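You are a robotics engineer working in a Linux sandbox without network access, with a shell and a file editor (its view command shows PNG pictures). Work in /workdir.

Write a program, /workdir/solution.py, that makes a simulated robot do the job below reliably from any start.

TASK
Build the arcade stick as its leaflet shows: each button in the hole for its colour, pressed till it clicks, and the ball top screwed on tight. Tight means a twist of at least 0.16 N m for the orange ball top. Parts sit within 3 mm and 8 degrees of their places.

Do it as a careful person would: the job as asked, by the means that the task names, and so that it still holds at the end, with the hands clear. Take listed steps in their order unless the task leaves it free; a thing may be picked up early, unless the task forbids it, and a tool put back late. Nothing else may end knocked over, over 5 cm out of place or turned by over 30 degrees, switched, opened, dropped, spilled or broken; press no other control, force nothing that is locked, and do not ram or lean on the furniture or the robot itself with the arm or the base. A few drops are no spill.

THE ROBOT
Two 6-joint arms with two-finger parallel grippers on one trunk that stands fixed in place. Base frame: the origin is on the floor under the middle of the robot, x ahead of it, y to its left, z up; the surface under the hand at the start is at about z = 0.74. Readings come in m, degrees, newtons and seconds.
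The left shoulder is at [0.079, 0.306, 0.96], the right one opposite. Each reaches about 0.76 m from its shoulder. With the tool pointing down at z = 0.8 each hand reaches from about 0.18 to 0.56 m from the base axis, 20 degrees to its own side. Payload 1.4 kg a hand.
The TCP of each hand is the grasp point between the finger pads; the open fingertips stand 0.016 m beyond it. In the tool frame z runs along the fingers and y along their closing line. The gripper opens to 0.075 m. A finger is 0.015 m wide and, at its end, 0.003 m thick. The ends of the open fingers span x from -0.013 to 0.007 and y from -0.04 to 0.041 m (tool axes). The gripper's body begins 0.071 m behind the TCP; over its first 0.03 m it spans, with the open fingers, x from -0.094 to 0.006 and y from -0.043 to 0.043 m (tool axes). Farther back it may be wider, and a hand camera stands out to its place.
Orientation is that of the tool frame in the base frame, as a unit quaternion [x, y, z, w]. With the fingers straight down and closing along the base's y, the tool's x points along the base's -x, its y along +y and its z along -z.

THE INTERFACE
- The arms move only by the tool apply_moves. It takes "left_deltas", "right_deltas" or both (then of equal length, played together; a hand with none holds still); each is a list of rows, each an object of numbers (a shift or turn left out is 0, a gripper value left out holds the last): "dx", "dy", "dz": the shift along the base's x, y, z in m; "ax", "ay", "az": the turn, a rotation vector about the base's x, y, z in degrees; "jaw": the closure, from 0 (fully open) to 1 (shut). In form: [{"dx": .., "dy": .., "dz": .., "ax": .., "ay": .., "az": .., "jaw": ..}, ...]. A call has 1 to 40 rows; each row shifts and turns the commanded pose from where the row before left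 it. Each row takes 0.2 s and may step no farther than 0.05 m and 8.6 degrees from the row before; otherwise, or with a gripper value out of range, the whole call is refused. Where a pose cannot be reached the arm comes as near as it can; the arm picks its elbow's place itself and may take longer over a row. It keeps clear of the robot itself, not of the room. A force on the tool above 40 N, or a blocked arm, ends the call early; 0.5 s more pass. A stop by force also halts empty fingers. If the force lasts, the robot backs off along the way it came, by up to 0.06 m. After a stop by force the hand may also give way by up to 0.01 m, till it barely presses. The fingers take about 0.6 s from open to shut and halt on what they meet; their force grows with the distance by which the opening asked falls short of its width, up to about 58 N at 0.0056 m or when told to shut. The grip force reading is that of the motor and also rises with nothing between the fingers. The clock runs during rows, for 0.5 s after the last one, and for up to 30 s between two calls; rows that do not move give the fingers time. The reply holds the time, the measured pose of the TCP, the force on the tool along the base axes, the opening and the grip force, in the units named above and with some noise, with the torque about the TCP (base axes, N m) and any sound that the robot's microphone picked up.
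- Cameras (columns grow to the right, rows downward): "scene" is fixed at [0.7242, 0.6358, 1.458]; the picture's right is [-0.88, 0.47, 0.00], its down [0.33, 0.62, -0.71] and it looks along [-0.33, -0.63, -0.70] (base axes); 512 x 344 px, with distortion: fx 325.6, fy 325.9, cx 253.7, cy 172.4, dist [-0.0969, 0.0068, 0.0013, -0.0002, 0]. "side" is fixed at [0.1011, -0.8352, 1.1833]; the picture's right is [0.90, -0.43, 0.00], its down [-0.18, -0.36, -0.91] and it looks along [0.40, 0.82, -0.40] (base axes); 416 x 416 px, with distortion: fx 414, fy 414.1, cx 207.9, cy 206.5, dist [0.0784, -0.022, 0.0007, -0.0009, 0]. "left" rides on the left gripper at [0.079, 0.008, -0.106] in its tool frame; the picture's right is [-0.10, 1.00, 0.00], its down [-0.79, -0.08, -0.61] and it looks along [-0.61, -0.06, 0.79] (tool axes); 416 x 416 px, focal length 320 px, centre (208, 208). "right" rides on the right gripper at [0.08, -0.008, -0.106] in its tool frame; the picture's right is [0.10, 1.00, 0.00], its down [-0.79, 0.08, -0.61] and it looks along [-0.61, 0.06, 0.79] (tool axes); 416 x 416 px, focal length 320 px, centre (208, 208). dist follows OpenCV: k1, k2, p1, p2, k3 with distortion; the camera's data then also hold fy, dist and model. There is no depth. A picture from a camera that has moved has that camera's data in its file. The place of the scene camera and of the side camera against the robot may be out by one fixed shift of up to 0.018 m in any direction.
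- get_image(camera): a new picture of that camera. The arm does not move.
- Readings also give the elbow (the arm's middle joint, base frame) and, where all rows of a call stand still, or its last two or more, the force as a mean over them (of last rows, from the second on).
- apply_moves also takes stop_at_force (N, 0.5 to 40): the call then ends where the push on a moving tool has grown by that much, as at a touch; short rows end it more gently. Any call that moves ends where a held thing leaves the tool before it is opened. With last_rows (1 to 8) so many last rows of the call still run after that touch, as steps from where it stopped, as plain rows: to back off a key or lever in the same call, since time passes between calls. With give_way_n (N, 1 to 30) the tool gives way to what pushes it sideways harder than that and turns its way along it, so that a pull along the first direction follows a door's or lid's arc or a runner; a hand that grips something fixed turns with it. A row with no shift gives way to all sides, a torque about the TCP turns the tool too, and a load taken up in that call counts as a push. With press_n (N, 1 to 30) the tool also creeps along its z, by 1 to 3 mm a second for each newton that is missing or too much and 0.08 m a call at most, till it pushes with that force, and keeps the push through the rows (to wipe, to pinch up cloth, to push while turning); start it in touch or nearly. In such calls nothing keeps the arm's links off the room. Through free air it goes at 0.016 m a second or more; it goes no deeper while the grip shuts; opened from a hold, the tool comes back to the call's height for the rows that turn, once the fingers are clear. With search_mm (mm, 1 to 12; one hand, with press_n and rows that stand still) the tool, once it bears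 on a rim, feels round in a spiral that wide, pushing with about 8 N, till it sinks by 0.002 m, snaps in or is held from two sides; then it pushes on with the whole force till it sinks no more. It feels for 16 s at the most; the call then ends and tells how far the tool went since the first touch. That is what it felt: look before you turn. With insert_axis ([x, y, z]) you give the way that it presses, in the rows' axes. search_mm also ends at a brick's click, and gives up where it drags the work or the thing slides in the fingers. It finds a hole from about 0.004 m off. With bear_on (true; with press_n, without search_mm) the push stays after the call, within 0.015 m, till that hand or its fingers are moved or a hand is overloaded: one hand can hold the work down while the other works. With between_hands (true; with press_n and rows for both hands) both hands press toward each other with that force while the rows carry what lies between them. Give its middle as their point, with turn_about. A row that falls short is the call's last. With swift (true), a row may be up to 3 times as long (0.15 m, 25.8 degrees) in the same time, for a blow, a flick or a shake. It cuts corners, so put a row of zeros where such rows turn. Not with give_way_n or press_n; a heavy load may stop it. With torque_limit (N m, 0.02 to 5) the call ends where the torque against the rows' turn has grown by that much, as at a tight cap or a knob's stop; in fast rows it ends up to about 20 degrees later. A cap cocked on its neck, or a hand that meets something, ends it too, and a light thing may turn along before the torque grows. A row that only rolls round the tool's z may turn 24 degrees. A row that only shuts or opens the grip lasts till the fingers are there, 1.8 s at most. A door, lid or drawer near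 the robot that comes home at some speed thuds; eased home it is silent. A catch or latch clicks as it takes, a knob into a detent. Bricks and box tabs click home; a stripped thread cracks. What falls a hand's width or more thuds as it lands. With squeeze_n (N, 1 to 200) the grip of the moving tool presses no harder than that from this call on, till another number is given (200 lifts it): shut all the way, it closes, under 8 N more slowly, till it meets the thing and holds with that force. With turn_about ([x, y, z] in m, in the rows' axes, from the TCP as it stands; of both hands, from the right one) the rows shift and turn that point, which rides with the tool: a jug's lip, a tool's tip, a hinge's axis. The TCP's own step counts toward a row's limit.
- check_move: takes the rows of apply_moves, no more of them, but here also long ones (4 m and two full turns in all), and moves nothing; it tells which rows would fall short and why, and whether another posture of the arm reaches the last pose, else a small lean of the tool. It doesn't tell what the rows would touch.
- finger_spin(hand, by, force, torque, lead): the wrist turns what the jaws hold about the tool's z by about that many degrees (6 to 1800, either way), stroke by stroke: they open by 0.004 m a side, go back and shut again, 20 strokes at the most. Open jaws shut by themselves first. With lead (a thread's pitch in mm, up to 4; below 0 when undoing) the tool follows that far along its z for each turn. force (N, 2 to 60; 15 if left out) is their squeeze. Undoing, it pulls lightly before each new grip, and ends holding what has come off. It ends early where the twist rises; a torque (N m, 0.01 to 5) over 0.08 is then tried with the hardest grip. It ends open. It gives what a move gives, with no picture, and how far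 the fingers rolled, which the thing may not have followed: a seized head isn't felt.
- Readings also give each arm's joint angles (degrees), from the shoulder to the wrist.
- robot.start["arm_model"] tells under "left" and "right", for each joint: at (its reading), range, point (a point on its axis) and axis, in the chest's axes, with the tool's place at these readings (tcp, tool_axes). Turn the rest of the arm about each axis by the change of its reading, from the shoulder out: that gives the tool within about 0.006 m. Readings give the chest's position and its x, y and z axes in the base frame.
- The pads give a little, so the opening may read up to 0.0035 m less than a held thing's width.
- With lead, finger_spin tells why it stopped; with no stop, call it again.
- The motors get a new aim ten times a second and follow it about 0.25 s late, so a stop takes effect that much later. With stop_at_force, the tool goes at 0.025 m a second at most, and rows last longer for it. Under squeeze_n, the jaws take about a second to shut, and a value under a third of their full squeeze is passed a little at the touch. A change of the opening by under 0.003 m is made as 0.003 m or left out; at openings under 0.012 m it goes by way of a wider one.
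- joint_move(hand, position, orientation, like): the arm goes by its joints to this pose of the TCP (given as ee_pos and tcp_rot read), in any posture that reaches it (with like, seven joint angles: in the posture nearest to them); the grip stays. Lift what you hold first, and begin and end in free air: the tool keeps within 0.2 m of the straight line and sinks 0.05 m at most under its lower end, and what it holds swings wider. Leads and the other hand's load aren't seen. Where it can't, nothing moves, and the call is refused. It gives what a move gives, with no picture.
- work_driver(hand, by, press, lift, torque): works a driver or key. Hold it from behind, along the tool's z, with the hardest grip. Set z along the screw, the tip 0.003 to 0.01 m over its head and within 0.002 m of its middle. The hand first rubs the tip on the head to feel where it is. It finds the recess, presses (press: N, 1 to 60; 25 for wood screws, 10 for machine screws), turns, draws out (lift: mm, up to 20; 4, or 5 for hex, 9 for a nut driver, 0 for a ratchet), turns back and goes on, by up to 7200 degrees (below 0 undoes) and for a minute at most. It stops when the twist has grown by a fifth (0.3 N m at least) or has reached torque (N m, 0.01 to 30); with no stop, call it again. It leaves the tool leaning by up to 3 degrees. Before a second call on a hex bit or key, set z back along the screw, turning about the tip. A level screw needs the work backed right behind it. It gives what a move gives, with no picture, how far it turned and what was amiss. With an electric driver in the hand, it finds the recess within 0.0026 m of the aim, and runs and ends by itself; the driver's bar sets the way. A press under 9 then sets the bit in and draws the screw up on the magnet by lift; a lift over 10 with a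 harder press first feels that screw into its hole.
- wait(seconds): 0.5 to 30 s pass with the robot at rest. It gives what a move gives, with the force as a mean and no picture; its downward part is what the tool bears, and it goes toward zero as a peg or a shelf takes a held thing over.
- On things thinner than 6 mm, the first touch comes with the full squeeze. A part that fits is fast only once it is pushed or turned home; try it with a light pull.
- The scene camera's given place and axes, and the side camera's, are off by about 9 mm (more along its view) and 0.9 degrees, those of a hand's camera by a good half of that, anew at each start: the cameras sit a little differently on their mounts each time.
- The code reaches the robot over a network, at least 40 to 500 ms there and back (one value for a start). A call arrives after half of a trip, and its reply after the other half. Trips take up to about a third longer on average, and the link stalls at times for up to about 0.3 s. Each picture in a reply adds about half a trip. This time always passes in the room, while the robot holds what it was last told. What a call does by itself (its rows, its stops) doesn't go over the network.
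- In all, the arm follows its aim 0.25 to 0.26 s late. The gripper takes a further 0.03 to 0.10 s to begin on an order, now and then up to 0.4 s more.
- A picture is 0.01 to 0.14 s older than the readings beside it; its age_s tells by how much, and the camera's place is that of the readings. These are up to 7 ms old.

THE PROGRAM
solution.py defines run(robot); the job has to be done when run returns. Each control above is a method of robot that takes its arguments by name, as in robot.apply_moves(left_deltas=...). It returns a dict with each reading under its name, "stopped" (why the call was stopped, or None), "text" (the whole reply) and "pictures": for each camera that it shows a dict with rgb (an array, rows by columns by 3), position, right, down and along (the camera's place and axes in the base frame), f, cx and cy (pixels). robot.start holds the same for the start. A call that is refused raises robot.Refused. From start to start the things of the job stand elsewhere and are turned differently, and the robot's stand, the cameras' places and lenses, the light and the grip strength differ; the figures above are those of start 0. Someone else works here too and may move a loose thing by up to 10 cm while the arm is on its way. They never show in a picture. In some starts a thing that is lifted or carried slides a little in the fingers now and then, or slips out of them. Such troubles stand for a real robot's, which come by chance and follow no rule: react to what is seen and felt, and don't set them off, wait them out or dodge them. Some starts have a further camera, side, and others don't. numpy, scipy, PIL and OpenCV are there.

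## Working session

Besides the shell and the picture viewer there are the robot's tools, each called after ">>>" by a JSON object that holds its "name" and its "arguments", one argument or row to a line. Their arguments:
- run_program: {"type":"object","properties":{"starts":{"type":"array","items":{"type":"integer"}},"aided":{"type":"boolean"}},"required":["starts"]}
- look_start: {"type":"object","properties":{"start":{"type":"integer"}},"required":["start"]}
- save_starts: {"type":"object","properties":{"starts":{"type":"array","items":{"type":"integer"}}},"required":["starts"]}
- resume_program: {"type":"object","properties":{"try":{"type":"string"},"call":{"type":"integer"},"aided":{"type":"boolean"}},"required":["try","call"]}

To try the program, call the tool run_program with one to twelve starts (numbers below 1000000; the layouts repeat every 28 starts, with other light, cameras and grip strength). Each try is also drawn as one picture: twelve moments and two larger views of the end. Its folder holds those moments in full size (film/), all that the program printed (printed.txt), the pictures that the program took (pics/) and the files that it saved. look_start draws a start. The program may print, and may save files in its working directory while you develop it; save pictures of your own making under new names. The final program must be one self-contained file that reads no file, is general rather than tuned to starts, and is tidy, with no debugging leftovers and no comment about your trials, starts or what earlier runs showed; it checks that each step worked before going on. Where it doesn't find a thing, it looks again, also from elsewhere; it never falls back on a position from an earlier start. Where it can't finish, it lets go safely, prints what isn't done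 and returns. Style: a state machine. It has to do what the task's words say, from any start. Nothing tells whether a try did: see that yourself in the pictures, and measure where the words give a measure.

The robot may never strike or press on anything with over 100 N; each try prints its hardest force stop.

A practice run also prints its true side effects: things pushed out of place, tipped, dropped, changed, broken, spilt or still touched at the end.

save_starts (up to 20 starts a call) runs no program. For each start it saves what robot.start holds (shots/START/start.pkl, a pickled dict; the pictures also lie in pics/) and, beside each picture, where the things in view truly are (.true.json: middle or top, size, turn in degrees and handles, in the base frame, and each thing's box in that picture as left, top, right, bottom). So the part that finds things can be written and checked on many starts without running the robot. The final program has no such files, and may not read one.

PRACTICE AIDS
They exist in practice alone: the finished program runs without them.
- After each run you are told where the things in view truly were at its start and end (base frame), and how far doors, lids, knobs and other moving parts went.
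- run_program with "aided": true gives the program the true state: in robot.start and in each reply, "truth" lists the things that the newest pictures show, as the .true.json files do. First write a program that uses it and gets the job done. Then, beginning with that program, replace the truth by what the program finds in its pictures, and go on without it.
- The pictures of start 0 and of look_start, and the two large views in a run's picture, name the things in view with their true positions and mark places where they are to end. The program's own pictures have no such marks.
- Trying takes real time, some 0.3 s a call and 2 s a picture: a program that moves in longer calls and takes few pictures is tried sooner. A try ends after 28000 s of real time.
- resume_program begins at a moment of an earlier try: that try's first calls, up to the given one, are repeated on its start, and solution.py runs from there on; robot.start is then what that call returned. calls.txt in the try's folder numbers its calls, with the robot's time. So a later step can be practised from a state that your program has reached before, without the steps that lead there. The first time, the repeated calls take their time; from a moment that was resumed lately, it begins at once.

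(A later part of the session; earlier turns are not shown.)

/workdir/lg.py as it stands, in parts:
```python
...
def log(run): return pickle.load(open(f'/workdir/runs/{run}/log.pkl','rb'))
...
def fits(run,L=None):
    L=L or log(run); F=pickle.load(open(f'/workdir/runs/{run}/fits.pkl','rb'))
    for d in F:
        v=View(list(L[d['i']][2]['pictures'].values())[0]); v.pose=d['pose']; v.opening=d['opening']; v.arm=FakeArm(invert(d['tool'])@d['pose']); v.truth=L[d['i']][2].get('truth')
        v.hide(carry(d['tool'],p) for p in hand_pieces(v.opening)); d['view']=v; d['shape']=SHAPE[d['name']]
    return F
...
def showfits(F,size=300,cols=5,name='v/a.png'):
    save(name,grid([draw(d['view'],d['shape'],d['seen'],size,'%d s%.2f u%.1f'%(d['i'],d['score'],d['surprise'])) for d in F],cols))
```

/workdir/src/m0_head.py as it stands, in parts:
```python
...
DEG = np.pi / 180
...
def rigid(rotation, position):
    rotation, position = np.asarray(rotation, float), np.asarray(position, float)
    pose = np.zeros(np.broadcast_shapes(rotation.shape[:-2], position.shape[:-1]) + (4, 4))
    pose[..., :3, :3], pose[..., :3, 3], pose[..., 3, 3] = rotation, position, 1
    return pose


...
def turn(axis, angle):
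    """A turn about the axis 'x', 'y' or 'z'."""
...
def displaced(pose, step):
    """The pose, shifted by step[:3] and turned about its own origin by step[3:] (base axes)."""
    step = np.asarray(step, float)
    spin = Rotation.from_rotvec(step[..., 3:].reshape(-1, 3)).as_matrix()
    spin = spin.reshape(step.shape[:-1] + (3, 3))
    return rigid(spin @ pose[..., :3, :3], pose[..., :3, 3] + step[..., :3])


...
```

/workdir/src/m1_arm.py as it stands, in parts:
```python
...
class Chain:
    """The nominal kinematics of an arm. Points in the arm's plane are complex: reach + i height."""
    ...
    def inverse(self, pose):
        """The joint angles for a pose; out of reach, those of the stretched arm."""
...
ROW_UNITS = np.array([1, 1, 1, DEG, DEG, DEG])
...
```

```bash
cd /workdir && cat src/m3_plan.py src/m4_bench.py src/m5_hand.py; cat dev.py lg.py tools.py t6.py t9.py t11.py
```

```text
# ---------------------------------------------------------------------------------------------
# Keeping clear of things

def finger_surface():
    """Points on a finger (mm), each with the room that it needs."""
    points = []
    for z in (16, 10, 3, -5, -14, -24, -36, -50, -64):
        far = np.interp(z, (-70, -20, 10, 16), (-64, -30.3, -11, -7))
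        thick = np.interp(z, (-50, -28, -16, 8, 16), (23, 14.5, 8.6, 3.8, 3))
        room = np.interp(z, (-50, 3), (5, 0))
        for t in np.linspace(0, 1, int((6.5 - far) / (7 + room * 2)) + 2):
            x = 6.5 + t * (far - 6.5)
            points.append((x, thick + t * (min(thick, 6) - thick), z, room))
            if t in (0, 1):
                points.append((x, 0, z, room))
    return np.array(points)


FINGER_SURFACE = finger_surface()
FINGER_ROOM = 12 * MM      # by which the fingers open wider than a part
BODY_BALLS = np.array([(x, y, -94, 33) for x in (-72, -44, -16) for y in (-28, 28)]
                      + [(-44, 0, -135, 55), (15, 0, -128, 24), (50, 0, -122, 24)]) * MM


def hand_balls(arm, opening):
    """Balls (x, y, z, radius) in the tool's frame that cover the hand and its camera."""
    fingers = [np.c_[points, FINGER_SURFACE[:, 3] * MM]
               for points in finger_points(FINGER_SURFACE[:, :3], opening)]
    return np.vstack(fingers + [BODY_BALLS, np.r_[arm.mount()[:3, 3], 32 * MM]])


def link_balls(arm, q):
    """Balls along the forearm and the wrist, for a stack of joint readings."""
    elbow, forearm, wrist = np.moveaxis(arm.chain.joint_places(q), -2, 0)
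    places = np.stack([elbow + t * (forearm - elbow) for t in np.linspace(0, 1, 5)] + [wrist], -2)
    return places, np.full(6, 55 * MM)


def clearance(arm, q, balls, solids, limit=20 * MM):
    """For each of a stack of joint readings, the least room between arm and things, up to limit."""
    links, link_radii = link_balls(arm, q)
    points = np.concatenate([carry(arm.true_pose(q), balls[:, :3]), links], 1)
    radii = np.r_[balls[:, 3], link_radii]
    room = np.minimum((points[..., 2] - radii).min(1) - TABLE, limit)
    low, high = (points - radii[:, None]).min(1), (points + radii[:, None]).max(1)
    for solid in solids:
        corners = solid.corners()
        near = ((low < corners.max(0) + limit) & (high > corners.min(0) - limit)).all(1) & (room > -5 * MM)
        if near.any():
            room[near] = np.minimum(room[near], (solid.distance(points[near]) - radii).min(1))
    return room


def between(arm, first, last, spacing):
    """Joint readings from first (left out) to last, no farther apart than spacing at the hand."""
    travel = abs(last - first) @ [0.6, 0.6, 0.4, 0.25, 0.2, 0.12]
    return np.linspace(first, last, int(travel / spacing) + 2)[1:]


def find_path(arm, start, goal, balls, solids):
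    """Joint readings that lead clear of all things from start to goal; or None."""
    ends = clearance(arm, np.array([start, goal]), balls, solids)
    needed = ends.min() - 1.5 * MM

    def free(first, last):
        steps = between(arm, first, last, 12 * MM)
        way = np.minimum(np.arange(1, len(steps) + 1), np.arange(len(steps))[::-1]) * 2 * MM
        return (clearance(arm, steps, balls, solids) >= np.minimum(needed + way, 18 * MM)).all()

    def ways_out(q):
        pose = arm.true_pose(q)
        inward = unit((arm.chain.base - pose[:3, 3]) * [1, 1, 0])
        steps = [(up * UP + back * inward) * MM
                 for up, back in ((40, 0), (40, 40), (80, 20), (80, 80), (0, 60), (130, 130))]
        options = arm.joints_for(np.array([shift(*step) @ pose for step in steps]))
        return [q] + [option for option in options[arm.slack(options) > DEG] if free(q, option)]

    if free(start, goal):
        corners = [start, goal]
    else:
        pairs = sorted(itertools.product(enumerate(ways_out(start)), enumerate(ways_out(goal))),
                       key=lambda pair: pair[0][0] + pair[1][0])
        routes = [[a, b] for (_, a), (_, b) in pairs]
        for (_, a), (_, b) in pairs:
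            heading = -(a[0] + b[0]) / 2
            high = arm.chain.base + [0.3 * np.cos(heading), 0.3 * np.sin(heading), 1.0]
            routes.append([a, arm.joints_for(tool_pose(high, heading, 10 * DEG)), b])
        route = next((r for r in routes if all(map(free, r, r[1:]))), None)
        if route is None:
            return None
        corners = [start] + route + [goal]
    return np.vstack([between(arm, a, b, 45 * MM) for a, b in zip(corners, corners[1:])
                      if a is not b])


# ---------------------------------------------------------------------------------------------
# Choosing how to move a part

HOVER = 50 * MM
TRANSFER_COST = 5.0


def way_up(tool):
    """The direction in which the hand comes to a loose part and leaves with it."""
    return unit(UP - tool[..., :3, 2])


def holding_costs(arm, shape, pose, solids, straight=False):
    """For each grasp, what speaks against holding a part so at this pose, and the tool's pose.

    The hand has to come from above: straight down, or else along way_up.
    """
    tools = (pose @ shape.likes)[:, None] @ shape.grasps
    costs = np.full(tools.shape[:2], np.inf)
    index = np.array(np.nonzero(tools[..., 2, 2] < -np.cos(63 * DEG)))
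    chosen = tools[tuple(index)]
    rises = (UP if straight else way_up(chosen)) * np.array([0, 0.4, 1])[:, None, None] * HOVER
    q = arm.joints_for(rigid(np.eye(3), rises) @ chosen)
    slack = arm.slack(q).min(0)
    index, chosen, q, slack = (np.compress(slack > DEG, values, axis) for values, axis in
                               ((index, 1), (chosen, 0), (q, 1), (slack, 0)))
    if len(chosen):
        balls = hand_balls(arm, shape.width + FINGER_ROOM)
        room = clearance(arm, q.reshape(-1, 6), balls, solids, 12 * MM).reshape(3, -1).min(0)
        lean = np.pi - tilt_of(chosen)
        costs[tuple(index)] = (
            3 * np.maximum(1 - slack / (8 * DEG), 0) ** 2 + 8 * (1 - room / (12 * MM)) ** 2
            + (lean / (40 * DEG)) ** 2 + ((q[0, :, 4] - np.pi / 2) / (45 * DEG)) ** 2
            + (q[0, :, 5] / (100 * DEG)) ** 2 + np.where(room < -0.5 * MM, np.inf, 0))
    best = costs.argmin(0), np.arange(len(shape.grasps))
    return costs[best], tools[best]


@dataclass
class Transfer:
    """One arm takes a part with the tool at one pose and brings it to another."""
    arm: Arm
    take: np.ndarray
    bring: np.ndarray
    final: bool


def plan_transfer(arms, step, part, seat, spots, solids):
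    """The first transfer on the cheapest way from where the part is to its seat; or None.

    The way may lead over spots: poses at which the part is set down and taken anew.
    """
    shape = step.shape

    def options(pose, straight=False):
        costs, tools = zip(*(holding_costs(arm, shape, pose, solids, straight) for arm in arms))
        return np.concatenate(costs), np.concatenate(tools)

    taking, takes = options(part)
    onward, brings = options(seat, straight=True)
    grasping = np.tile(shape.grasp_costs, len(arms))
    onward = onward + grasping + step.care * ((np.pi - tilt_of(brings)) / (30 * DEG)) ** 2
    final = np.ones(len(onward), bool)
    if (taking + onward).min() > onward.min() + TRANSFER_COST + 2 and len(spots):
        resting, tools = map(np.array, zip(*(options(spot) for spot in spots)))
        for _ in range(3):
            remaining = (resting + onward).min(1)
            by_spot = resting + grasping + TRANSFER_COST + remaining[:, None]
            best = by_spot.argmin(0), np.arange(len(onward))
            better = by_spot[best] < onward
            onward[better], brings[better] = by_spot[best][better], tools[best][better]
            final[better] = False
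    k = (taking + onward).argmin()
    if np.isinf(taking[k] + onward[k]):
        return None
    return Transfer(arms[k // len(shape.grasps)], takes[k], brings[k], final[k])


# ---------------------------------------------------------------------------------------------
# The job, and what is known about the things on the table

@dataclass
class Step:
    """A step of the leaflet. Heights are those of the part's foot above the case's top."""
    name: str
    shape: Shape
    place: np.ndarray
    home: float
    rims: tuple            # the heights at which the part has to slip into or over something
    release: float         # the height at which it is let go
    care: float            # how much a leaning tool is to be avoided

    def seat(self, case, height=None):
        return case @ shift(*self.place, self.home if height is None else height)


def button_step(colour, shape, place):
    return Step(f'{colour} button', shape, place, -21 * MM, (0.0,), -8 * MM, 1.0)


SHAFT_TIP, SHAFT_SHOULDER = 42 * MM, 32 * MM
STEPS = (
    [button_step(*step) for step in zip(('white', 'purple'), [SMALL_BUTTON] * 2, SMALL_HOLES)]
    + [button_step(colour, BIG_BUTTON, place) for colour, place in zip(
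        ('red', 'yellow', 'green', 'blue', 'green', 'blue', 'red', 'yellow'), BIG_HOLES)]
    + [Step('shaft cover', COVER, STICK, 0.0, (SHAFT_TIP, SHAFT_SHOULDER), 12 * MM, 4.0),
       Step('dust washer', WASHER, STICK, 0.0, (COVER.height,), 12 * MM, 4.0),
       Step('ball top', BALL, STICK, SHAFT_SHOULDER, (SHAFT_TIP,), 36 * MM, 4.0),
       Step('palm rest', REST, PEGS.mean(0), 0.0, (6 * MM,), 0.0, 2.0)])


@dataclass(eq=False)
class Part:
    name: str
    shape: Shape
    guess: Guess


class Bench:
    """The case, the parts fitted to it, the loose parts and whatever else is in the way."""

    def __init__(self):
        self.case, self.fitted, self.loose, self.others = None, [], [], []

    def on_case(self):
        """Solids of what stands on the case."""
        solids = [drum(self.case @ shift(*STICK), 4.5 * MM, 0, SHAFT_TIP)]
        solids += [drum(self.case @ shift(*peg), 4 * MM, 0, 8 * MM) for peg in PEGS]
        return solids + [solid for step in self.fitted
                         for solid in step.shape.solids(step.seat(self.case))]

    def solids(self, without=None):
        solids = [block(self.case, np.r_[-CASE_HALF, -CASE_HEIGHT], np.r_[CASE_HALF, 0])]
        solids += [solid for part in self.loose if part is not without
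                   for solid in part.shape.solids(part.guess.pose)]
        return solids + self.on_case() + self.others


# ---------------------------------------------------------------------------------------------
# What a hand can do

class Setback(Exception):
    """Something did not go as planned."""


HARDEST = 200          # N; asks for the gripper's full force
STILL = np.zeros(6)
FEELING = 1.5          # N; the push with which a part feels its way in


class Hand:
    """An arm at work on the bench. The part that it holds has its guess in the tool's frame."""

    def __init__(self, arm, bench):
        self.arm, self.bench = arm, bench
        self.part = None

    # -- getting about

    def look(self):
        reply = self.arm.link.call('get_image', camera=self.arm.side)
        return View(reply['pictures'][self.arm.side], self.arm)

    def balls(self, opening=None):
        balls = hand_balls(self.arm, max(self.arm.opening, opening or 0))
        if self.part:
            points = carry(self.part.guess.pose, self.part.shape.hull())
            balls = np.vstack([balls, np.c_[points, np.zeros(len(points))]])
        return balls

    def expect(self, stopped):
        if stopped:
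            raise Setback(f'the {self.arm.side} arm {stopped}')

    def travel(self, pose, opening=None):
        arm = self.arm
        arm.get_in_step()
        path = find_path(arm, arm.q, arm.joints_for(pose), self.balls(opening), self.bench.solids())
        if path is None:
            raise Setback(f'the {arm.side} arm finds no free way')
        self.expect(arm.follow(path, opening=opening))

    def rise(self, direction, height=HOVER):
        """Lifts the tool, as far as the arm reaches."""
        arm = self.arm
        q = arm.joints_for(rigid(np.eye(3), np.linspace(0, height, 6)[:, None] * direction) @ arm.pose)
        self.expect(arm.follow(q[:max(np.cumprod(arm.slack(q) > 0).sum(), 2)]))

    def park(self):
        heading = (50 if self.arm.side == 'left' else -50) * DEG
        place = self.arm.chain.base + [0.26 * np.cos(heading), 0.26 * np.sin(heading), 1.0]
        self.travel(tool_pose(place, heading, 0))

    # -- taking and leaving parts

    def watch(self, part, moved):
        """Measures a loose part anew, after the camera has moved by so much."""
        drift = 0.3 * MM + 0.005 * moved
        fit = fit_part(self.look(), part.shape, part.guess.widened(columns(*[drift] * 3, 0, 0, 0)))
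        if fit.score < 0.3 or fit.surprise > 5:
            raise Setback(f'the {part.name} is not where it was seen')
        part.guess = fit

    def take(self, part, tool):
        arm, shape = self.arm, part.shape
        grasp, up = invert(part.guess.pose) @ tool, way_up(tool)
        self.travel(shift(*up * HOVER) @ tool, shape.width + FINGER_ROOM)
        blur = transfer(arm.camera(arm.q)[:3, 3], part.guess.pose[:3, 3]) @ arm.doubt(arm.q)
        part.guess = part.guess.widened(blur * [[1], [1], [1], [0], [0], [0]])
        self.watch(part, 0)
        for height in (18 * MM, 0, 0):
            target, before = shift(*up * height) @ part.guess.pose @ grasp, arm.pose
            miss = length(target[:3, 3] - before[:3, 3])
            if miss > 2 * MM:
                self.expect(arm.descend(target))
                self.watch(part, miss)
        self.expect(arm.grip(0, squeeze_n=HARDEST))
        self.bench.loose.remove(part)
        if not -5 * MM < arm.opening - shape.width < 2 * MM:
            arm.grip(shape.width + FINGER_ROOM)
            self.rise(up)
            raise Setback(f'the fingers have missed the {part.name}')
        inside = part.guess.carried(invert(arm.pose))
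        inside.pose[1, 3] -= carry(inside.pose, shape.middle[None])[0, 1]
        inside.doubt[1] = 0
        self.part = Part(part.name, shape, inside)
        self.loosen(0.6 * MM, DEG)
        self.rise(up)

    def loosen(self, slide, tilt):
        """Allows for the held part having slid between the pads and turned about their line."""
        guess = self.part.guess
        pivot = transfer(carry(guess.pose, self.part.shape.middle[None])[0], guess.pose[:3, 3])
        self.part.guess = guess.widened(columns(slide, 0.3 * MM, slide, 0, 0, 0),
                                        pivot @ columns(0, 0, 0, 0.5 * DEG, tilt, 0.5 * DEG))

    def held_in(self, view):
        """The held part as the view shows it."""
        part = self.part
        if self.arm.opening < part.shape.width - 6 * MM:
            raise Setback(f'the {part.name} has slipped out')
        fit = fit_part(view, part.shape, part.guess.carried(view.tool))
        if fit.score < 0.25 or fit.surprise > 3.5:
            self.loosen(3 * MM, 10 * DEG)
            fit = fit_part(view, part.shape, part.guess.carried(view.tool), draws=120)
            if fit.score < 0.2:
                raise Setback(f'the {part.name} cannot be made out in the fingers')
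            part.guess = fit.carried(invert(view.tool))
            self.loosen(0.3 * MM, DEG)
        return fit

    def let_go(self, up):
        self.expect(self.arm.grip(self.part.shape.width + FINGER_ROOM))
        self.part = None
        self.rise(up)

    # -- fitting parts

    def aim(self, step):
        """Looks at the held part and the case. Returns the part's pose in the tool's frame, and
        the case's pose as this arm has to take it here."""
        view = self.look()
        held = self.held_in(view)
        view.hide([carry(held.seen, step.shape.hull())]
                  + [solid.corners() for solid in self.bench.on_case()])
        case = fit_case(view, Guess(self.bench.case, columns(MM, MM, 0, 0, 0, 0.3 * DEG)))
        if case.sought > 30 and case.share < 0.5:
            raise Setback('the case is not where it was seen')
        return invert(view.tool) @ held.pose, case.pose

    def seating(self, step, inside, case):
        """The tool's pose, as a function of the part's height, with the part above its seat."""
        likes = step.seat(case, 0) @ step.shape.likes
        now = self.arm.pose @ inside
        seat = likes[(likes[:, :3, :3] * now[:3, :3]).sum((1, 2)).argmax()]
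        if step.shape is not REST:
            seat = seat @ turn('z', bearing((invert(seat) @ now)[:3, 0]))
        return lambda height: shift(z=height) @ seat @ invert(inside)

    def feel_in(self, tool_at, rim):
        """Lowers the part on to a rim and, if need be, rubs it round on it. True once it is past."""
        arm = self.arm
        at_rim = tool_at(rim)

        def past():
            return arm.pose[2, 3] < at_rim[2, 3] - 3 * MM

        self.expect(arm.descend(tool_at(rim - MM)))
        self.expect(arm.bear(np.tile(at_rim, (4, 1, 1)), -np.linspace(0.4, 1, 4)[:, None] * FEELING * UP))
        for widest in (4 * MM, 6 * MM):
            if past():
                break
            rows = np.arange(1, 41)
            spiral = widest * np.sin(rows * np.pi / 40) * np.exp(2j * np.pi * rows / 7)
            self.expect(arm.bear(shift(spiral.real, spiral.imag) @ at_rim, -FEELING * UP))
        return past()

"helpers for offline work: core = the modules of src in one namespace"
import glob, pickle, sys, time, types, numpy as np, cv2
from tools import up, save, grid, load, truth
np.set_printoptions(precision=3, suppress=True, linewidth=170)
def core(files=None):
    m = types.ModuleType('core'); sys.modules['core'] = m
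    for f in files or sorted(glob.glob('/workdir/src/m*.py')): exec(compile(open(f).read(), f, 'exec'), m.__dict__)
    return m
C = core(); globals().update({k: v for k, v in C.__dict__.items() if not k.startswith('__')})
def case_of(T):
    c = [x for x in T if 'case' in x['name']][0]
    return shift(*c['centre'][:2], 0.796) @ turn('z', c['yaw'] * DEG)
class Fake:
    def __init__(s, st): s.start = st
from dev import *
def log(run): return pickle.load(open(f'/workdir/runs/{run}/log.pkl','rb'))
def extra(r):
    return [l for l in r['text'].split('\n') if not l.startswith(('clock','left_','right_','chest')) and 'joints allow' not in l]
def pics(L,idx,k=1,crop=None,cols=4,name='v/a.png',gamma=0.7):
    ims=[]
    for i in idx:
        im=list(L[i][2]['pictures'].values())[0]['rgb']
        if crop: im=im[crop[1]:crop[3],crop[0]:crop[2]]
        im=(255*(up(im,k)/255.).clip(0,1)**gamma).astype(np.uint8); cv2.putText(im,str(i),(4,16),0,0.6,(255,255,0),2); ims.append(im)
    save(name,grid(ims,cols))
SHAPE={st.name:st.shape for st in STEPS}
class FakeArm:
    def __init__(s,m): s.m=m
    def mount(s): return s.m
def fits(run,L=None):
    L=L or log(run); F=pickle.load(open(f'/workdir/runs/{run}/fits.pkl','rb'))
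    for d in F:
        v=View(list(L[d['i']][2]['pictures'].values())[0]); v.pose=d['pose']; v.opening=d['opening']; v.arm=FakeArm(invert(d['tool'])@d['pose']); v.truth=L[d['i']][2].get('truth')
        v.hide(carry(d['tool'],p) for p in hand_pieces(v.opening)); d['view']=v; d['shape']=SHAPE[d['name']]
    return F
def draw(v,shape,pose,size=300,txt='',half=None,dots=True):
    P=v.project(carry(pose,shape.hull())).clip(0,415); c=(P.min(0)+P.max(0))/2; half=half or max((P.max(0)-P.min(0)).max()*0.65,12); k=size/2/half
    M=np.array([[k,0,size/2-k*c[0]],[0,k,size/2-k*c[1]]]); im=cv2.warpAffine(v.rgb,M,(size,size),flags=cv2.INTER_CUBIC)
    im=(255*(im/max(np.percentile(im,98),1)).clip(0,1)**0.7).astype(np.uint8)
    if dots:
      for u in seen_edges(v,shape,pose)[1]: cv2.circle(im,tuple(np.rint((M@np.r_[u,1])*8).astype(int)),8,(255,0,255),-1,shift=3)
    im=np.ascontiguousarray(im[::-1,::-1]); cv2.putText(im,txt,(3,14),0,0.45,(0,255,255),1); return im
def showfits(F,size=300,cols=5,name='v/a.png'):
    save(name,grid([draw(d['view'],d['shape'],d['seen'],size,'%d s%.2f u%.1f'%(d['i'],d['score'],d['surprise'])) for d in F],cols))
import pickle, json, numpy as np, cv2
from PIL import Image
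def load(s): return pickle.load(open(f'shots/{s}/start.pkl','rb'))
def truth(s,c='scene'): return json.load(open(f'shots/{s}/pics/000_{c}.true.json'))['things']
def up(im,k,interp=cv2.INTER_CUBIC): return cv2.resize(im,None,fx=k,fy=k,interpolation=interp)
def save(n,im): Image.fromarray(np.clip(im,0,255).astype(np.uint8)).save(n)
def grid(ims,c):
    h=max(i.shape[0] for i in ims); w=max(i.shape[1] for i in ims)
    r=(len(ims)+c-1)//c
    G=np.zeros((r*h,c*w,3),np.uint8)
    for k,i in enumerate(ims):
        if i.ndim==2: i=np.dstack([i]*3)
        G[k//c*h:k//c*h+i.shape[0],k%c*w:k%c*w+i.shape[1]]=np.clip(i,0,255)
    return G
def ray(p,u,v):
    K=np.array([[p['f'],0,p['cx']],[0,p.get('fy',p['f']),p['cy']],[0,0,1]])
    x,y=cv2.undistortPoints(np.array([[[u,v]]],float),K,np.array(p.get('dist',np.zeros(5)),float))[0,0]
    return np.array(p['right'])*x+np.array(p['down'])*y+np.array(p['along'])
def back(p,u,v,z):
    r=ray(p,u,v); c=np.array(p['position']); return c+r*(z-c[2])/r[2]
def tri(obs):
    A=np.zeros((3,3));b=np.zeros(3)
    for p,u,v in obs:
        r=ray(p,u,v); r/=np.linalg.norm(r); M=np.eye(3)-np.outer(r,r); A+=M; b+=M@p['position']
    return np.linalg.solve(A,b)
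def proj(p,X):
    X=np.atleast_2d(X)-np.array(p['position']); R=np.array([p['right'],p['down'],p['along']])
    c=X@R.T; x=c[:,0]/c[:,2]; y=c[:,1]/c[:,2]
    if 'dist' in p:
        k1,k2,p1,p2,k3=p['dist']; r=x*x+y*y; g=1+k1*r+k2*r*r+k3*r**3
        x,y=x*g+2*p1*x*y+p2*(r+2*x*x),y*g+p1*(r+2*y*y)+2*p2*x*y
    return np.c_[x*p['f']+p['cx'],y*p.get('fy',p['f'])+p['cy']]
def views(run):
    L=pickle.load(open(f'runs/{run}/log.pkl','rb')); V=[]
    for i,(n,k,r) in enumerate(L):
        if n=='get_image': V.append(dict(h=k['camera'],p=r['pictures'][k['camera']],pre=L[i-1][2],post=L[i+1][2] if i+1<len(L) else None))
    return L[0][2],V
def case_truth(st):
    c=[x for x in st['truth'] if 'case' in x['name']][0]; return np.array(c['centre']),c['yaw']
def rectify(p,c,yaw,z,res=0.0005,ext=(0.18,0.13)):
    X,Y=np.meshgrid(np.arange(-ext[0],ext[0],res),-np.arange(-ext[1],ext[1],res)); a=np.radians(yaw)
    W=np.dstack([c[0]+np.cos(a)*X-np.sin(a)*Y,c[1]+np.sin(a)*X+np.cos(a)*Y,0*X+z])
    uv=proj(p,W.reshape(-1,3)).reshape(*X.shape,2).astype(np.float32)
    return cv2.remap(p['rgb'],uv[...,0],uv[...,1],cv2.INTER_CUBIC)
from lg import *
def jac(ch,q):
    P=ch.forward(q); return (step_between(P,ch.forward(q+1e-5*np.eye(6)))/1e-5).T
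def series(run,side,stop=None):
    L=log(run); st=L[0][2]; ch=Chain(st,side)
    rd=lambda r: rigid(Rotation.from_quat(r[side+'_tcp_rot']).as_matrix(), r[side+'_ee_pos'])
    cmd=rd(st); out=[]; qp=ch.inverse(cmd); rp=qp
    for i,(n,k,r) in enumerate(L[:stop]):
        if n=='joint_move' and k['hand']==side: cmd=rigid(Rotation.from_quat(k['orientation']).as_matrix(),k['position']); qp=ch.inverse(cmd); continue
        if n!='apply_moves' or side+'_deltas' not in k: continue
        if r['stopped'] or 'press_n' in k: break
        Q=[qp]
        for x in k[side+'_deltas']:
            cmd=displaced(cmd,np.array([x.get(a,0) for a in ('dx','dy','dz','ax','ay','az')])*ROW_UNITS); Q.append(ch.inverse(cmd))
        q=np.array(r[side+'_joint angles'])[[0,1,3,4,5,6]]*DEG*[1 if side=='left' else -1,1,1,1,1,1]; qi=ch.inverse(rd(r)); W=np.r_[r[side+'_wrist_force'],r[side+'_ft_torque']]
        out.append(dict(i=i,qi=qi,jaw=k[side+'_deltas'][0].get('jaw'),qc=Q[-1],q=q,last=Q[-1]-Q[-2],moved=q-rp,tau=jac(ch,q).T@W,g=ch.gravity(q),n=len(Q)-1)); qp=Q[-1]; rp=q
    return out
if __name__=='__main__':
  for run,side in [('005_start2','left'),('005_start2','right'),('005_start12','left'),('005_start18','right'),('005_start35','left'),('011_start0','left'),('012_start0','left'),('013_start0','left')]:
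    S=series(run,side); e=np.array([s['q']-s['qc'] for s in S])/DEG; m=np.array([s['moved'] for s in S])/DEG; tau=np.array([s['tau'] for s in S]); g=np.array([np.r_[0,s['g'],0] for s in S])
    print(run,side,len(S))
    for j in range(6):
        k=abs(m[:,j])>0.5
        if k.sum()<5: continue
        A=np.c_[np.ones(k.sum()),np.sign(m[k,j])]; c=np.linalg.lstsq(A,e[k,j],None)[0]; res=e[k,j]-A@c
        kk=np.polyfit(e[:,j]*DEG,tau[:,j],1)
        print('  j%d n%3d off %.2f dir %.2f res %.2f | K %.1f off %.2f res %.2f | g %.1f..%.1f'%(j+1,k.sum(),*c,res.std(),*kk,(tau[:,j]-np.polyval(kk,e[:,j]*DEG)).std(),g[:,j].min(),g[:,j].max()))
from dev import *
import json,os
def alltruth(s):
    T={}
    for f in sorted(glob.glob(f'shots/{s}/pics/*.true.json')):
        for t in json.load(open(f))['things']: T[(t['name'],tuple(t['centre']))]=t
    return list(T.values())
if __name__=='__main__':
  B=np.array([[0.06,0.3],[0.06,-0.3]]); ims=[]
  for s in range(28):
    T=alltruth(s); c=case_of(T); d=lambda p:length(B-np.array(p)[:2])
    holes=carry(c,np.c_[np.vstack([SMALL_HOLES,BIG_HOLES]),np.zeros(10)]); st=carry(c,np.r_[STICK,0][None])[0]; pr=carry(c,np.array([[0,-.074,0]]))[0]
    parts=[t for t in T if any(w in t['name'] for w in ('button','cover','washer','ball top','palm'))]
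    far=sorted([(d(t['centre']).min(),t['name'].split()[-1][:4]) for t in parts])[::-1]
    near=min(d(t['centre']).min() for t in parts)
    print(s,len(parts),'holes %.2f'%max(d(h).min() for h in holes),'stick',d(st).round(2),'rest',d(pr).round(2),'far',' '.join('%s%.3f'%(n,x) for x,n in far if x>0.62),'near %.2f'%near,'y %.2f..%.2f x %.2f..%.2f'%(min(t['centre'][1] for t in parts),max(t['centre'][1] for t in parts),min(t['centre'][0] for t in parts),max(t['centre'][0] for t in parts)))
    im=cv2.resize(load(s)['pictures']['scene']['rgb'],(320,215),interpolation=cv2.INTER_AREA); cv2.putText(im,str(s),(4,16),0,0.6,(255,255,0),2); ims.append(im)
  save('v/a.png',grid(ims,5))
from dev import *
from t9 import alltruth
def name_of(t):
    n = t['name']
    return n.replace('small ', '').replace('arcade ', '') if 'button' in n else next((k for k in ('shaft cover', 'dust washer', 'ball top', 'palm rest') if k in n), None)
SH = {st.name: st.shape for st in STEPS}
def bench_of(s):
    T=alltruth(s); B=Bench(); B.case=case_of(T); B.others=[block(np.eye(4), (-0.2, -0.37, 0.7), (0.15, 0.37, 0.76))]
    for t in T:
        n=name_of(t)
        if n:
            sh=SH[n]; P=shift(*t['centre'])@turn('z',t['yaw']*DEG)@turn('y',t['tilt']*DEG)@shift(z=-sh.height/2)
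            B.loose.append(Part(n,sh,Guess(sh.resting(P,0.754 if sh is WASHER else 0.74),columns(MM,MM,0,0,0,0))))
            if sh is WASHER: B.others.append(block(shift(*t['centre'][:2],0.74)@turn('z',t['yaw']*DEG)@shift(0,-0.028),(-.062,-.056,0),(.062,.056,.005)))
    return B
def desc(tool): 
    return '%2.0f'%((np.pi-tilt_of(tool))/DEG)
if __name__=='__main__':
  for s in map(int,sys.argv[1:]):
    B=bench_of(s); link=Link(Fake(load(s))); arms=[Arm(link,h) for h in SIDES]; o=[]; t0=time.time()
    for st in STEPS:
        part=next(p for p in B.loose if p.name==st.name); txt=''
        for k in range(4):
            S=B.solids(part)
            g=np.array([(x,y,0.74) for x in np.arange(0.22,0.62,0.05) for y in np.arange(-0.3,0.7,0.05)]); g=g[np.min([x.distance(g+0.01*UP) for x in S],0)>(0.05 if st.shape is not REST else 0.12)]
            g=g[np.argsort(length(g-B.case[:3,3]))[:30]]
            spots=list(rigid(np.eye(3),g))
            if st.shape is REST: spots=[x@turn('z',a) for x in spots[:12] for a in np.arange(0,180,20)*DEG]
            tr=plan_transfer(arms,st,part.guess.pose,st.seat(B.case,st.release),spots,S)
            if tr is None: txt+='NONE(%.3f)'%min(length((part.guess.pose[:3,3]-a.chain.base)[:2]) for a in arms); break
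            txt+=tr.arm.side[0].upper()+desc(tr.take).strip()
            if tr.final: break
            part.guess=Guess(tr.bring@invert(tr.take)@part.guess.pose,part.guess.doubt)
        o.append(txt); B.loose.remove(part); B.fitted.append(st)
    print(s,' '.join(o),'%.0fs'%(time.time()-t0),flush=True)
```

```bash
cd /workdir && cat > t12.py <<'E'
from lg import *
def trace(run,side,a,b):
    L=log(run); st=L[0][2]; ch=Chain(st,side)
    rd=lambda r: rigid(Rotation.from_quat(r[side+'_tcp_rot']).as_matrix(), r[side+'_ee_pos'])
    cmd=rd(st); ref=None
    for i,(n,k,r) in enumerate(L[:b+1]):
        if n=='joint_move' and k['hand']==side: cmd=rigid(Rotation.from_quat(k['orientation']).as_matrix(),k['position'])
        if n!='apply_moves' or side+'_deltas' not in k:
            if i>=a: print(i,n)
            continue
        for x in k[side+'_deltas']: cmd=displaced(cmd,np.array([x.get(a,0) for a in ('dx','dy','dz','ax','ay','az')])*ROW_UNITS)
        if i>=a:
            p=rd(r); ref=p if ref is None else ref
            h=turn('z',ch.inverse(p)[0])[:3,:3]
            print(i,'n%2d'%len(k[side+'_deltas']),'p(rad,tan,z)',(h@(p[:3,3]-ref[:3,3])*1e3).round(1),'cmd-p',(h@(cmd[:3,3]-p[:3,3])*1e3).round(1),'dq',((ch.inverse(cmd)-ch.inverse(p))/DEG).round(2),'F',(h@r[side+'_wrist_force']).round(1),'w %.1f'%(r[side+'_gripper_width']*1e3),r['stopped'] or '',r.get('heard') or '')
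        if r['stopped']: cmd=rd(r)
if __name__=='__main__': trace(sys.argv[1],sys.argv[2],int(sys.argv[3]),int(sys.argv[4]))
E
python3 t12.py 016_start0 left 157 202; python3 t12.py 016_start0 left 253 270
```

```text
157 n 7 p(rad,tan,z) [0. 0. 0.] cmd-p [ 4.  -2.8 -2.3] dq [ 0.29  1.58 -2.58  0.82  0.22  0.3 ] F [-1.5  0.1  0. ] w 25.9  
158 get_image
159 n 1 p(rad,tan,z) [-7.5  2.  -8.2] cmd-p [ 7.5 -2.   8.2] dq [ 0.15  0.77 -2.98  1.21 -0.07  0.06] F [ 1.3 -0.4 -0.1] w 25.9  
160 n 1 p(rad,tan,z) [-6.   2.3 -4.8] cmd-p [ 6.  -2.3  4.8] dq [ 0.18  0.72 -2.12  0.51 -0.07  0.07] F [-1.   0.2  0.5] w 13.0  
161 n 6 p(rad,tan,z) [-25.8   8.9  37.7] cmd-p [ 3.6 -1.9  4.3] dq [ 0.18  0.29 -1.32  0.54  0.01  0.03] F [1.  0.  0.4] w 13.0  
162 n16 p(rad,tan,z) [ -69.8 -140.2  127.7] cmd-p [ 5.1 -0.7 -2.7] dq [-0.02  1.24 -1.35 -0.02 -0.32  0.04] F [1.5 0.1 0.3] w 13.0  
163 n 7 p(rad,tan,z) [ -65.3 -141.   110.8] cmd-p [ 5.3 -0.8 -1.6] dq [ 0.09  1.17 -1.52  0.15  0.03  0.07] F [ 0.4 -0.1  0.8] w 13.0  
164 get_image
165 n 8 p(rad,tan,z) [ -70.5 -141.5   93.1] cmd-p [ 4.4 -1.3 -1.8] dq [ 0.18  1.02 -1.25  0.1   0.15 -0.  ] F [ 0.1  1.1 -0.5] w 13.0  
166 n 4 p(rad,tan,z) [ -75.2 -141.    87.6] cmd-p [-3.2 -0.9 -3.7] dq [ 0.1   0.74 -1.28  2.33  0.   -0.06] F [ 0.9 -1.1 -1. ] w 13.0  
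167 n 2 p(rad,tan,z) [ -74.6 -142.4   84.5] cmd-p [ 0.2 -0.8 -5.3] dq [ 0.09  1.14 -1.22  1.13 -0.01 -0.12] F [-0.9  0.5 -0.9] w 13.0  
168 n 4 p(rad,tan,z) [ -74.9 -142.7   80.8] cmd-p [-3.2  0.4 -6.8] dq [-0.07  1.04 -1.1   1.94 -0.14 -0.17] F [-0.4 -0.1 -0.2] w 13.0  
169 get_image
170 n 9 p(rad,tan,z) [ -77.5 -140.4  102.5] cmd-p [ 6.  -1.2  6.3] dq [ 0.14  0.23 -1.37  0.14  0.04  0.04] F [-0.6  0.1 -0.4] w 13.0  
171 n 2 p(rad,tan,z) [ -69.3 -141.6  123.1] cmd-p [4.7 0.6 1.9] dq [-0.06  0.69 -1.37  0.27 -0.   -0.03] F [ 1.6 -0.2 -0.3] w 13.0  
172 n 5 p(rad,tan,z) [ -66.  -139.6  116.3] cmd-p [ 5.5 -0.9 -2.5] dq [ 0.09  1.29 -1.49  0.    0.04  0.07] F [ 0.2 -0.9 -0.8] w 13.0  
173 get_image
174 n10 p(rad,tan,z) [ -70.8 -139.6   93.3] cmd-p [ 4.9 -2.2 -3. ] dq [ 0.27  1.29 -1.47  0.17  0.17  0.12] F [ 0.2 -0.3  0.8] w 13.0  
175 n 4 p(rad,tan,z) [ -75.3 -140.5   88.7] cmd-p [-3.  -0.5 -4.9] dq [ 0.08  0.99 -1.51  2.49  0.09  0.07] F [ 1.7 -0.1  0.6] w 13.0  
176 n 3 p(rad,tan,z) [ -75.  -141.1   82.2] cmd-p [ 0.8 -0.7 -4.3] dq [ 0.13  1.32 -1.88  1.83  0.24  0.17] F [ 0.5 -0.5  0.5] w 13.0  
177 n 4 p(rad,tan,z) [ -75.3 -141.1   81. ] cmd-p [-3.  -0.1 -7.1] dq [ 0.04  1.29 -1.62  2.53  0.1   0.04] F [0.9 0.1 1.8] w 13.0  
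178 n40 p(rad,tan,z) [ -75.2 -141.    81. ] cmd-p [-3.1 -0.3 -7.1] dq [ 0.03  1.2  -1.4   2.26  0.03  0.05] F [ 0.8 -0.7  1. ] w 13.0  
179 n40 p(rad,tan,z) [ -75.2 -140.6   81. ] cmd-p [-3.1 -0.5 -7.1] dq [ 0.07  1.19 -1.38  2.25  0.05  0.08] F [ 1.1 -0.   0.5] w 13.0  
180 get_image
181 n 9 p(rad,tan,z) [ -78.3 -139.1  102.6] cmd-p [ 6.8 -1.5  6.1] dq [ 0.21  0.62 -2.14  0.84  0.22  0.11] F [-1.5  0.1 -1. ] w 13.0  
182 n 2 p(rad,tan,z) [ -71.2 -139.   121.3] cmd-p [ 6.  -1.7  3.7] dq [ 0.2   0.96 -2.29  1.03  0.09  0.07] F [ 1.6  0.6 -0.2] w 13.0  
183 n 4 p(rad,tan,z) [ -64.9 -141.8  117. ] cmd-p [ 6.1 -1.1 -1.4] dq [ 0.17  1.57 -2.39  0.93  0.23  0.11] F [ 1.3 -0.6 -0.2] w 13.0  
184 get_image
185 n11 p(rad,tan,z) [ -80.1 -142.8   89.9] cmd-p [ 5.7 -1.4  0.2] dq [ 0.26  0.94 -1.38  0.08  0.34 -0.14] F [1.4 0.8 1.4] w 13.0  
186 n 4 p(rad,tan,z) [ -94.8 -139.1   79.5] cmd-p [ 6.  -3.4  1.9] dq [ 0.38  0.81 -1.65  0.54  0.1   0.18] F [-0.9  0.   1. ] w 13.0  
187 n 2 p(rad,tan,z) [ -84.3 -144.    80.9] cmd-p [10.4 -3.   2.5] dq [ 0.22  1.34 -2.2  -0.17 -0.3   0.03] F [-2.2  0.1  0.4] w 13.0  
188 n 4 p(rad,tan,z) [ -93.7 -141.2   71.2] cmd-p [ 5.2 -1.8  0.3] dq [ 0.19  0.93 -1.65  0.73  0.06  0.19] F [ 0.6 -0.7  0.4] w 13.0  
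189 get_image
190 n10 p(rad,tan,z) [ -87.2 -140.9  100.7] cmd-p [ 6.5 -1.8  6.7] dq [ 0.16  0.38 -1.91  0.94 -0.05  0.15] F [-1.   0.3 -0.7] w 13.0  
191 n10 p(rad,tan,z) [ -70.6 -138.8  125. ] cmd-p [ 5.3 -2.  -0. ] dq [ 0.21  1.47 -2.61  1.49  0.09  0.29] F [-2.9 -0.3  0. ] w 13.0  
192 n 6 p(rad,tan,z) [ -65.1 -140.6  113.8] cmd-p [ 5.4 -2.5 -1.9] dq [ 0.26  1.41 -1.97  0.61  0.08  0.25] F [0.1 1.1 0.3] w 13.0  
193 get_image
194 n10 p(rad,tan,z) [ -80.1 -141.7   88.8] cmd-p [ 4.2 -1.9  0.2] dq [ 0.25  0.74 -1.24  0.42  0.18  0.08] F [0.6 0.  0. ] w 13.0  
195 n 4 p(rad,tan,z) [ -95.4 -139.2   79.8] cmd-p [ 5.8 -1.5  0.9] dq [ 0.22  1.   -1.95  1.    0.18 -0.08] F [-0.6  0.8 -0.7] w 13.0  
196 n 2 p(rad,tan,z) [ -86.  -139.3   80.4] cmd-p [ 9.7 -3.1  1.4] dq [ 0.46  1.42 -2.27  0.1   0.43 -0.01] F [ 1.1 -0.1  0.9] w 13.0  
197 n 4 p(rad,tan,z) [ -95.  -138.9   71.8] cmd-p [ 5.  -1.9 -1. ] dq [ 0.28  1.18 -2.06  1.33  0.28  0.12] F [1.6 0.1 0.1] w 13.0  
198 get_image
199 n10 p(rad,tan,z) [ -89.6 -139.3  100.8] cmd-p [ 7.9 -1.3  6. ] dq [ 0.13  0.62 -1.95  0.48 -0.03  0.09] F [-0.2  0.1 -0.6] w 13.0  
200 n10 p(rad,tan,z) [ -71.9 -138.6  125.4] cmd-p [ 6.5 -2.1 -0.4] dq [ 0.25  1.61 -2.63  1.12  0.18  0.27] F [-1.2 -0.4  0.1] w 13.0  
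201 n 6 p(rad,tan,z) [ -64.  -140.7  114.5] cmd-p [ 5.7 -2.5 -3. ] dq [ 0.28  1.62 -2.15  0.71  0.16  0.24] F [-0.1 -1.   1.8] w 13.0  
202 get_image
253 n 8 p(rad,tan,z) [0. 0. 0.] cmd-p [ 4.6 -4.5 -3.8] dq [ 0.57  1.62 -2.26  0.8   0.44  0.58] F [-0.   1.  -0.2] w 53.8  
254 get_image
255 n 1 p(rad,tan,z) [-5.7  2.7 -3.2] cmd-p [ 5.7 -2.7  3.2] dq [ 0.3   0.47 -1.54  0.48  0.09  0.27] F [0.4 0.1 0.2] w 53.8  
256 n 1 p(rad,tan,z) [-7.2  2.3 -3.5] cmd-p [ 7.2 -2.3  3.5] dq [ 0.33  0.8  -2.28  0.91  0.36  0.36] F [0.9 0.2 0.5] w 38.2  
257 n 6 p(rad,tan,z) [-23.9   6.9  40.7] cmd-p [ 6.3 -3.6  4.5] dq [ 0.41  0.57 -1.98  0.84  0.11  0.26] F [-0.8 -1.3 -0.2] w 37.8  
258 n21 p(rad,tan,z) [  47.7 -182.    96.6] cmd-p [ 7.6 -2.1  3.1] dq [ 0.31  1.79 -3.84  1.43  0.35  0.2 ] F [ 0.6 -0.3  1. ] w 37.8  
259 n 4 p(rad,tan,z) [  56.6 -183.7   91.2] cmd-p [ 7.3 -2.4 -1.5] dq [ 0.33  2.57 -4.44  1.79  0.37  0.38] F [1.7 0.  0. ] w 37.8  
260 get_image
261 n 9 p(rad,tan,z) [  50.9 -184.6   71.3] cmd-p [ 4.8 -2.9 -2.3] dq [ 0.3   2.22 -3.77  2.03  0.11  0.43] F [ 3.1 -0.6  1.8] w 37.8  
262 n 4 p(rad,tan,z) [  44.1 -183.2   70.5] cmd-p [-1.6 -2.  -6.7] dq [ 0.18  2.3  -3.26  3.06 -0.05  0.09] F [ 1.6 -1.   1. ] w 37.8  
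263 n40 p(rad,tan,z) [  42.2 -183.2   71.4] cmd-p [-0.  -2.  -7.6] dq [ 0.26  2.48 -3.32  2.65  0.2   0.11] F [-1.2 -0.5  1.3] w 37.8  
264 n40 p(rad,tan,z) [  42.5 -183.7   71.4] cmd-p [-0.1 -1.5 -7.6] dq [ 0.21  2.44 -3.24  2.59  0.17  0.03] F [1.  0.1 2.3] w 37.8  
265 get_image
266 n 6 p(rad,tan,z) [  40.9 -183.3   83.8] cmd-p [ 6.6 -1.8  2.7] dq [ 0.23  1.46 -3.21  1.32  0.15  0.04] F [ 3.1 -0.6 -0.4] w 37.8  
267 n11 p(rad,tan,z) [  46.9 -182.9   96.7] cmd-p [ 8.6 -1.2  3. ] dq [ 0.26  1.85 -3.89  1.24  0.54  0.22] F [0.3 0.3 1.1] w 37.8  
268 n 5 p(rad,tan,z) [  57.1 -183.4   89.2] cmd-p [ 7.4 -1.9  0.4] dq [ 0.35  2.53 -4.81  2.16  0.61  0.23] F [ 1.2  1.1 -0.4] w 37.8  
269 get_image
270 n 8 p(rad,tan,z) [  49.6 -184.6   71.2] cmd-p [ 6.3 -2.2 -0.1] dq [ 0.31  1.99 -3.69  1.67  0.38  0.32] F [0.7 0.1 0.5] w 37.8  
```

```bash
cd /workdir && python3 -c "
from lg import *
F=fits('016_start0'); print([(d['i'],d['name'][:5]) for d in F])
showfits([d for d in F if d['i'] in (151,152,153,154,155,156,157,158,164,173,184,193,247,248,249,250,251,252,253,254,260,269,352,353,354,355,356,357,358,359,366)],300,5)"
```

```text
[(52, 'red b'), (54, 'red b'), (56, 'red b'), (63, 'red b'), (70, 'red b'), (77, 'red b'), (84, 'red b'), (91, 'red b'), (98, 'red b'), (105, 'red b'), (112, 'red b'), (119, 'red b'), (128, 'red b'), (135, 'red b'), (143, 'red b'), (154, 'shaft'), (156, 'shaft'), (158, 'shaft'), (164, 'shaft'), (173, 'shaft'), (184, 'shaft'), (184, 'shaft'), (193, 'shaft'), (202, 'shaft'), (211, 'shaft'), (220, 'shaft'), (229, 'shaft'), (238, 'shaft'), (250, 'dust '), (252, 'dust '), (254, 'dust '), (260, 'dust '), (269, 'dust '), (278, 'dust '), (287, 'dust '), (296, 'dust '), (305, 'dust '), (314, 'dust '), (323, 'dust '), (332, 'dust '), (341, 'dust '), (353, 'palm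 '), (355, 'palm '), (357, 'palm '), (359, 'palm '), (366, 'palm '), (374, 'palm '), (381, 'palm '), (390, 'palm '), (397, 'palm '), (404, 'palm ')]
```

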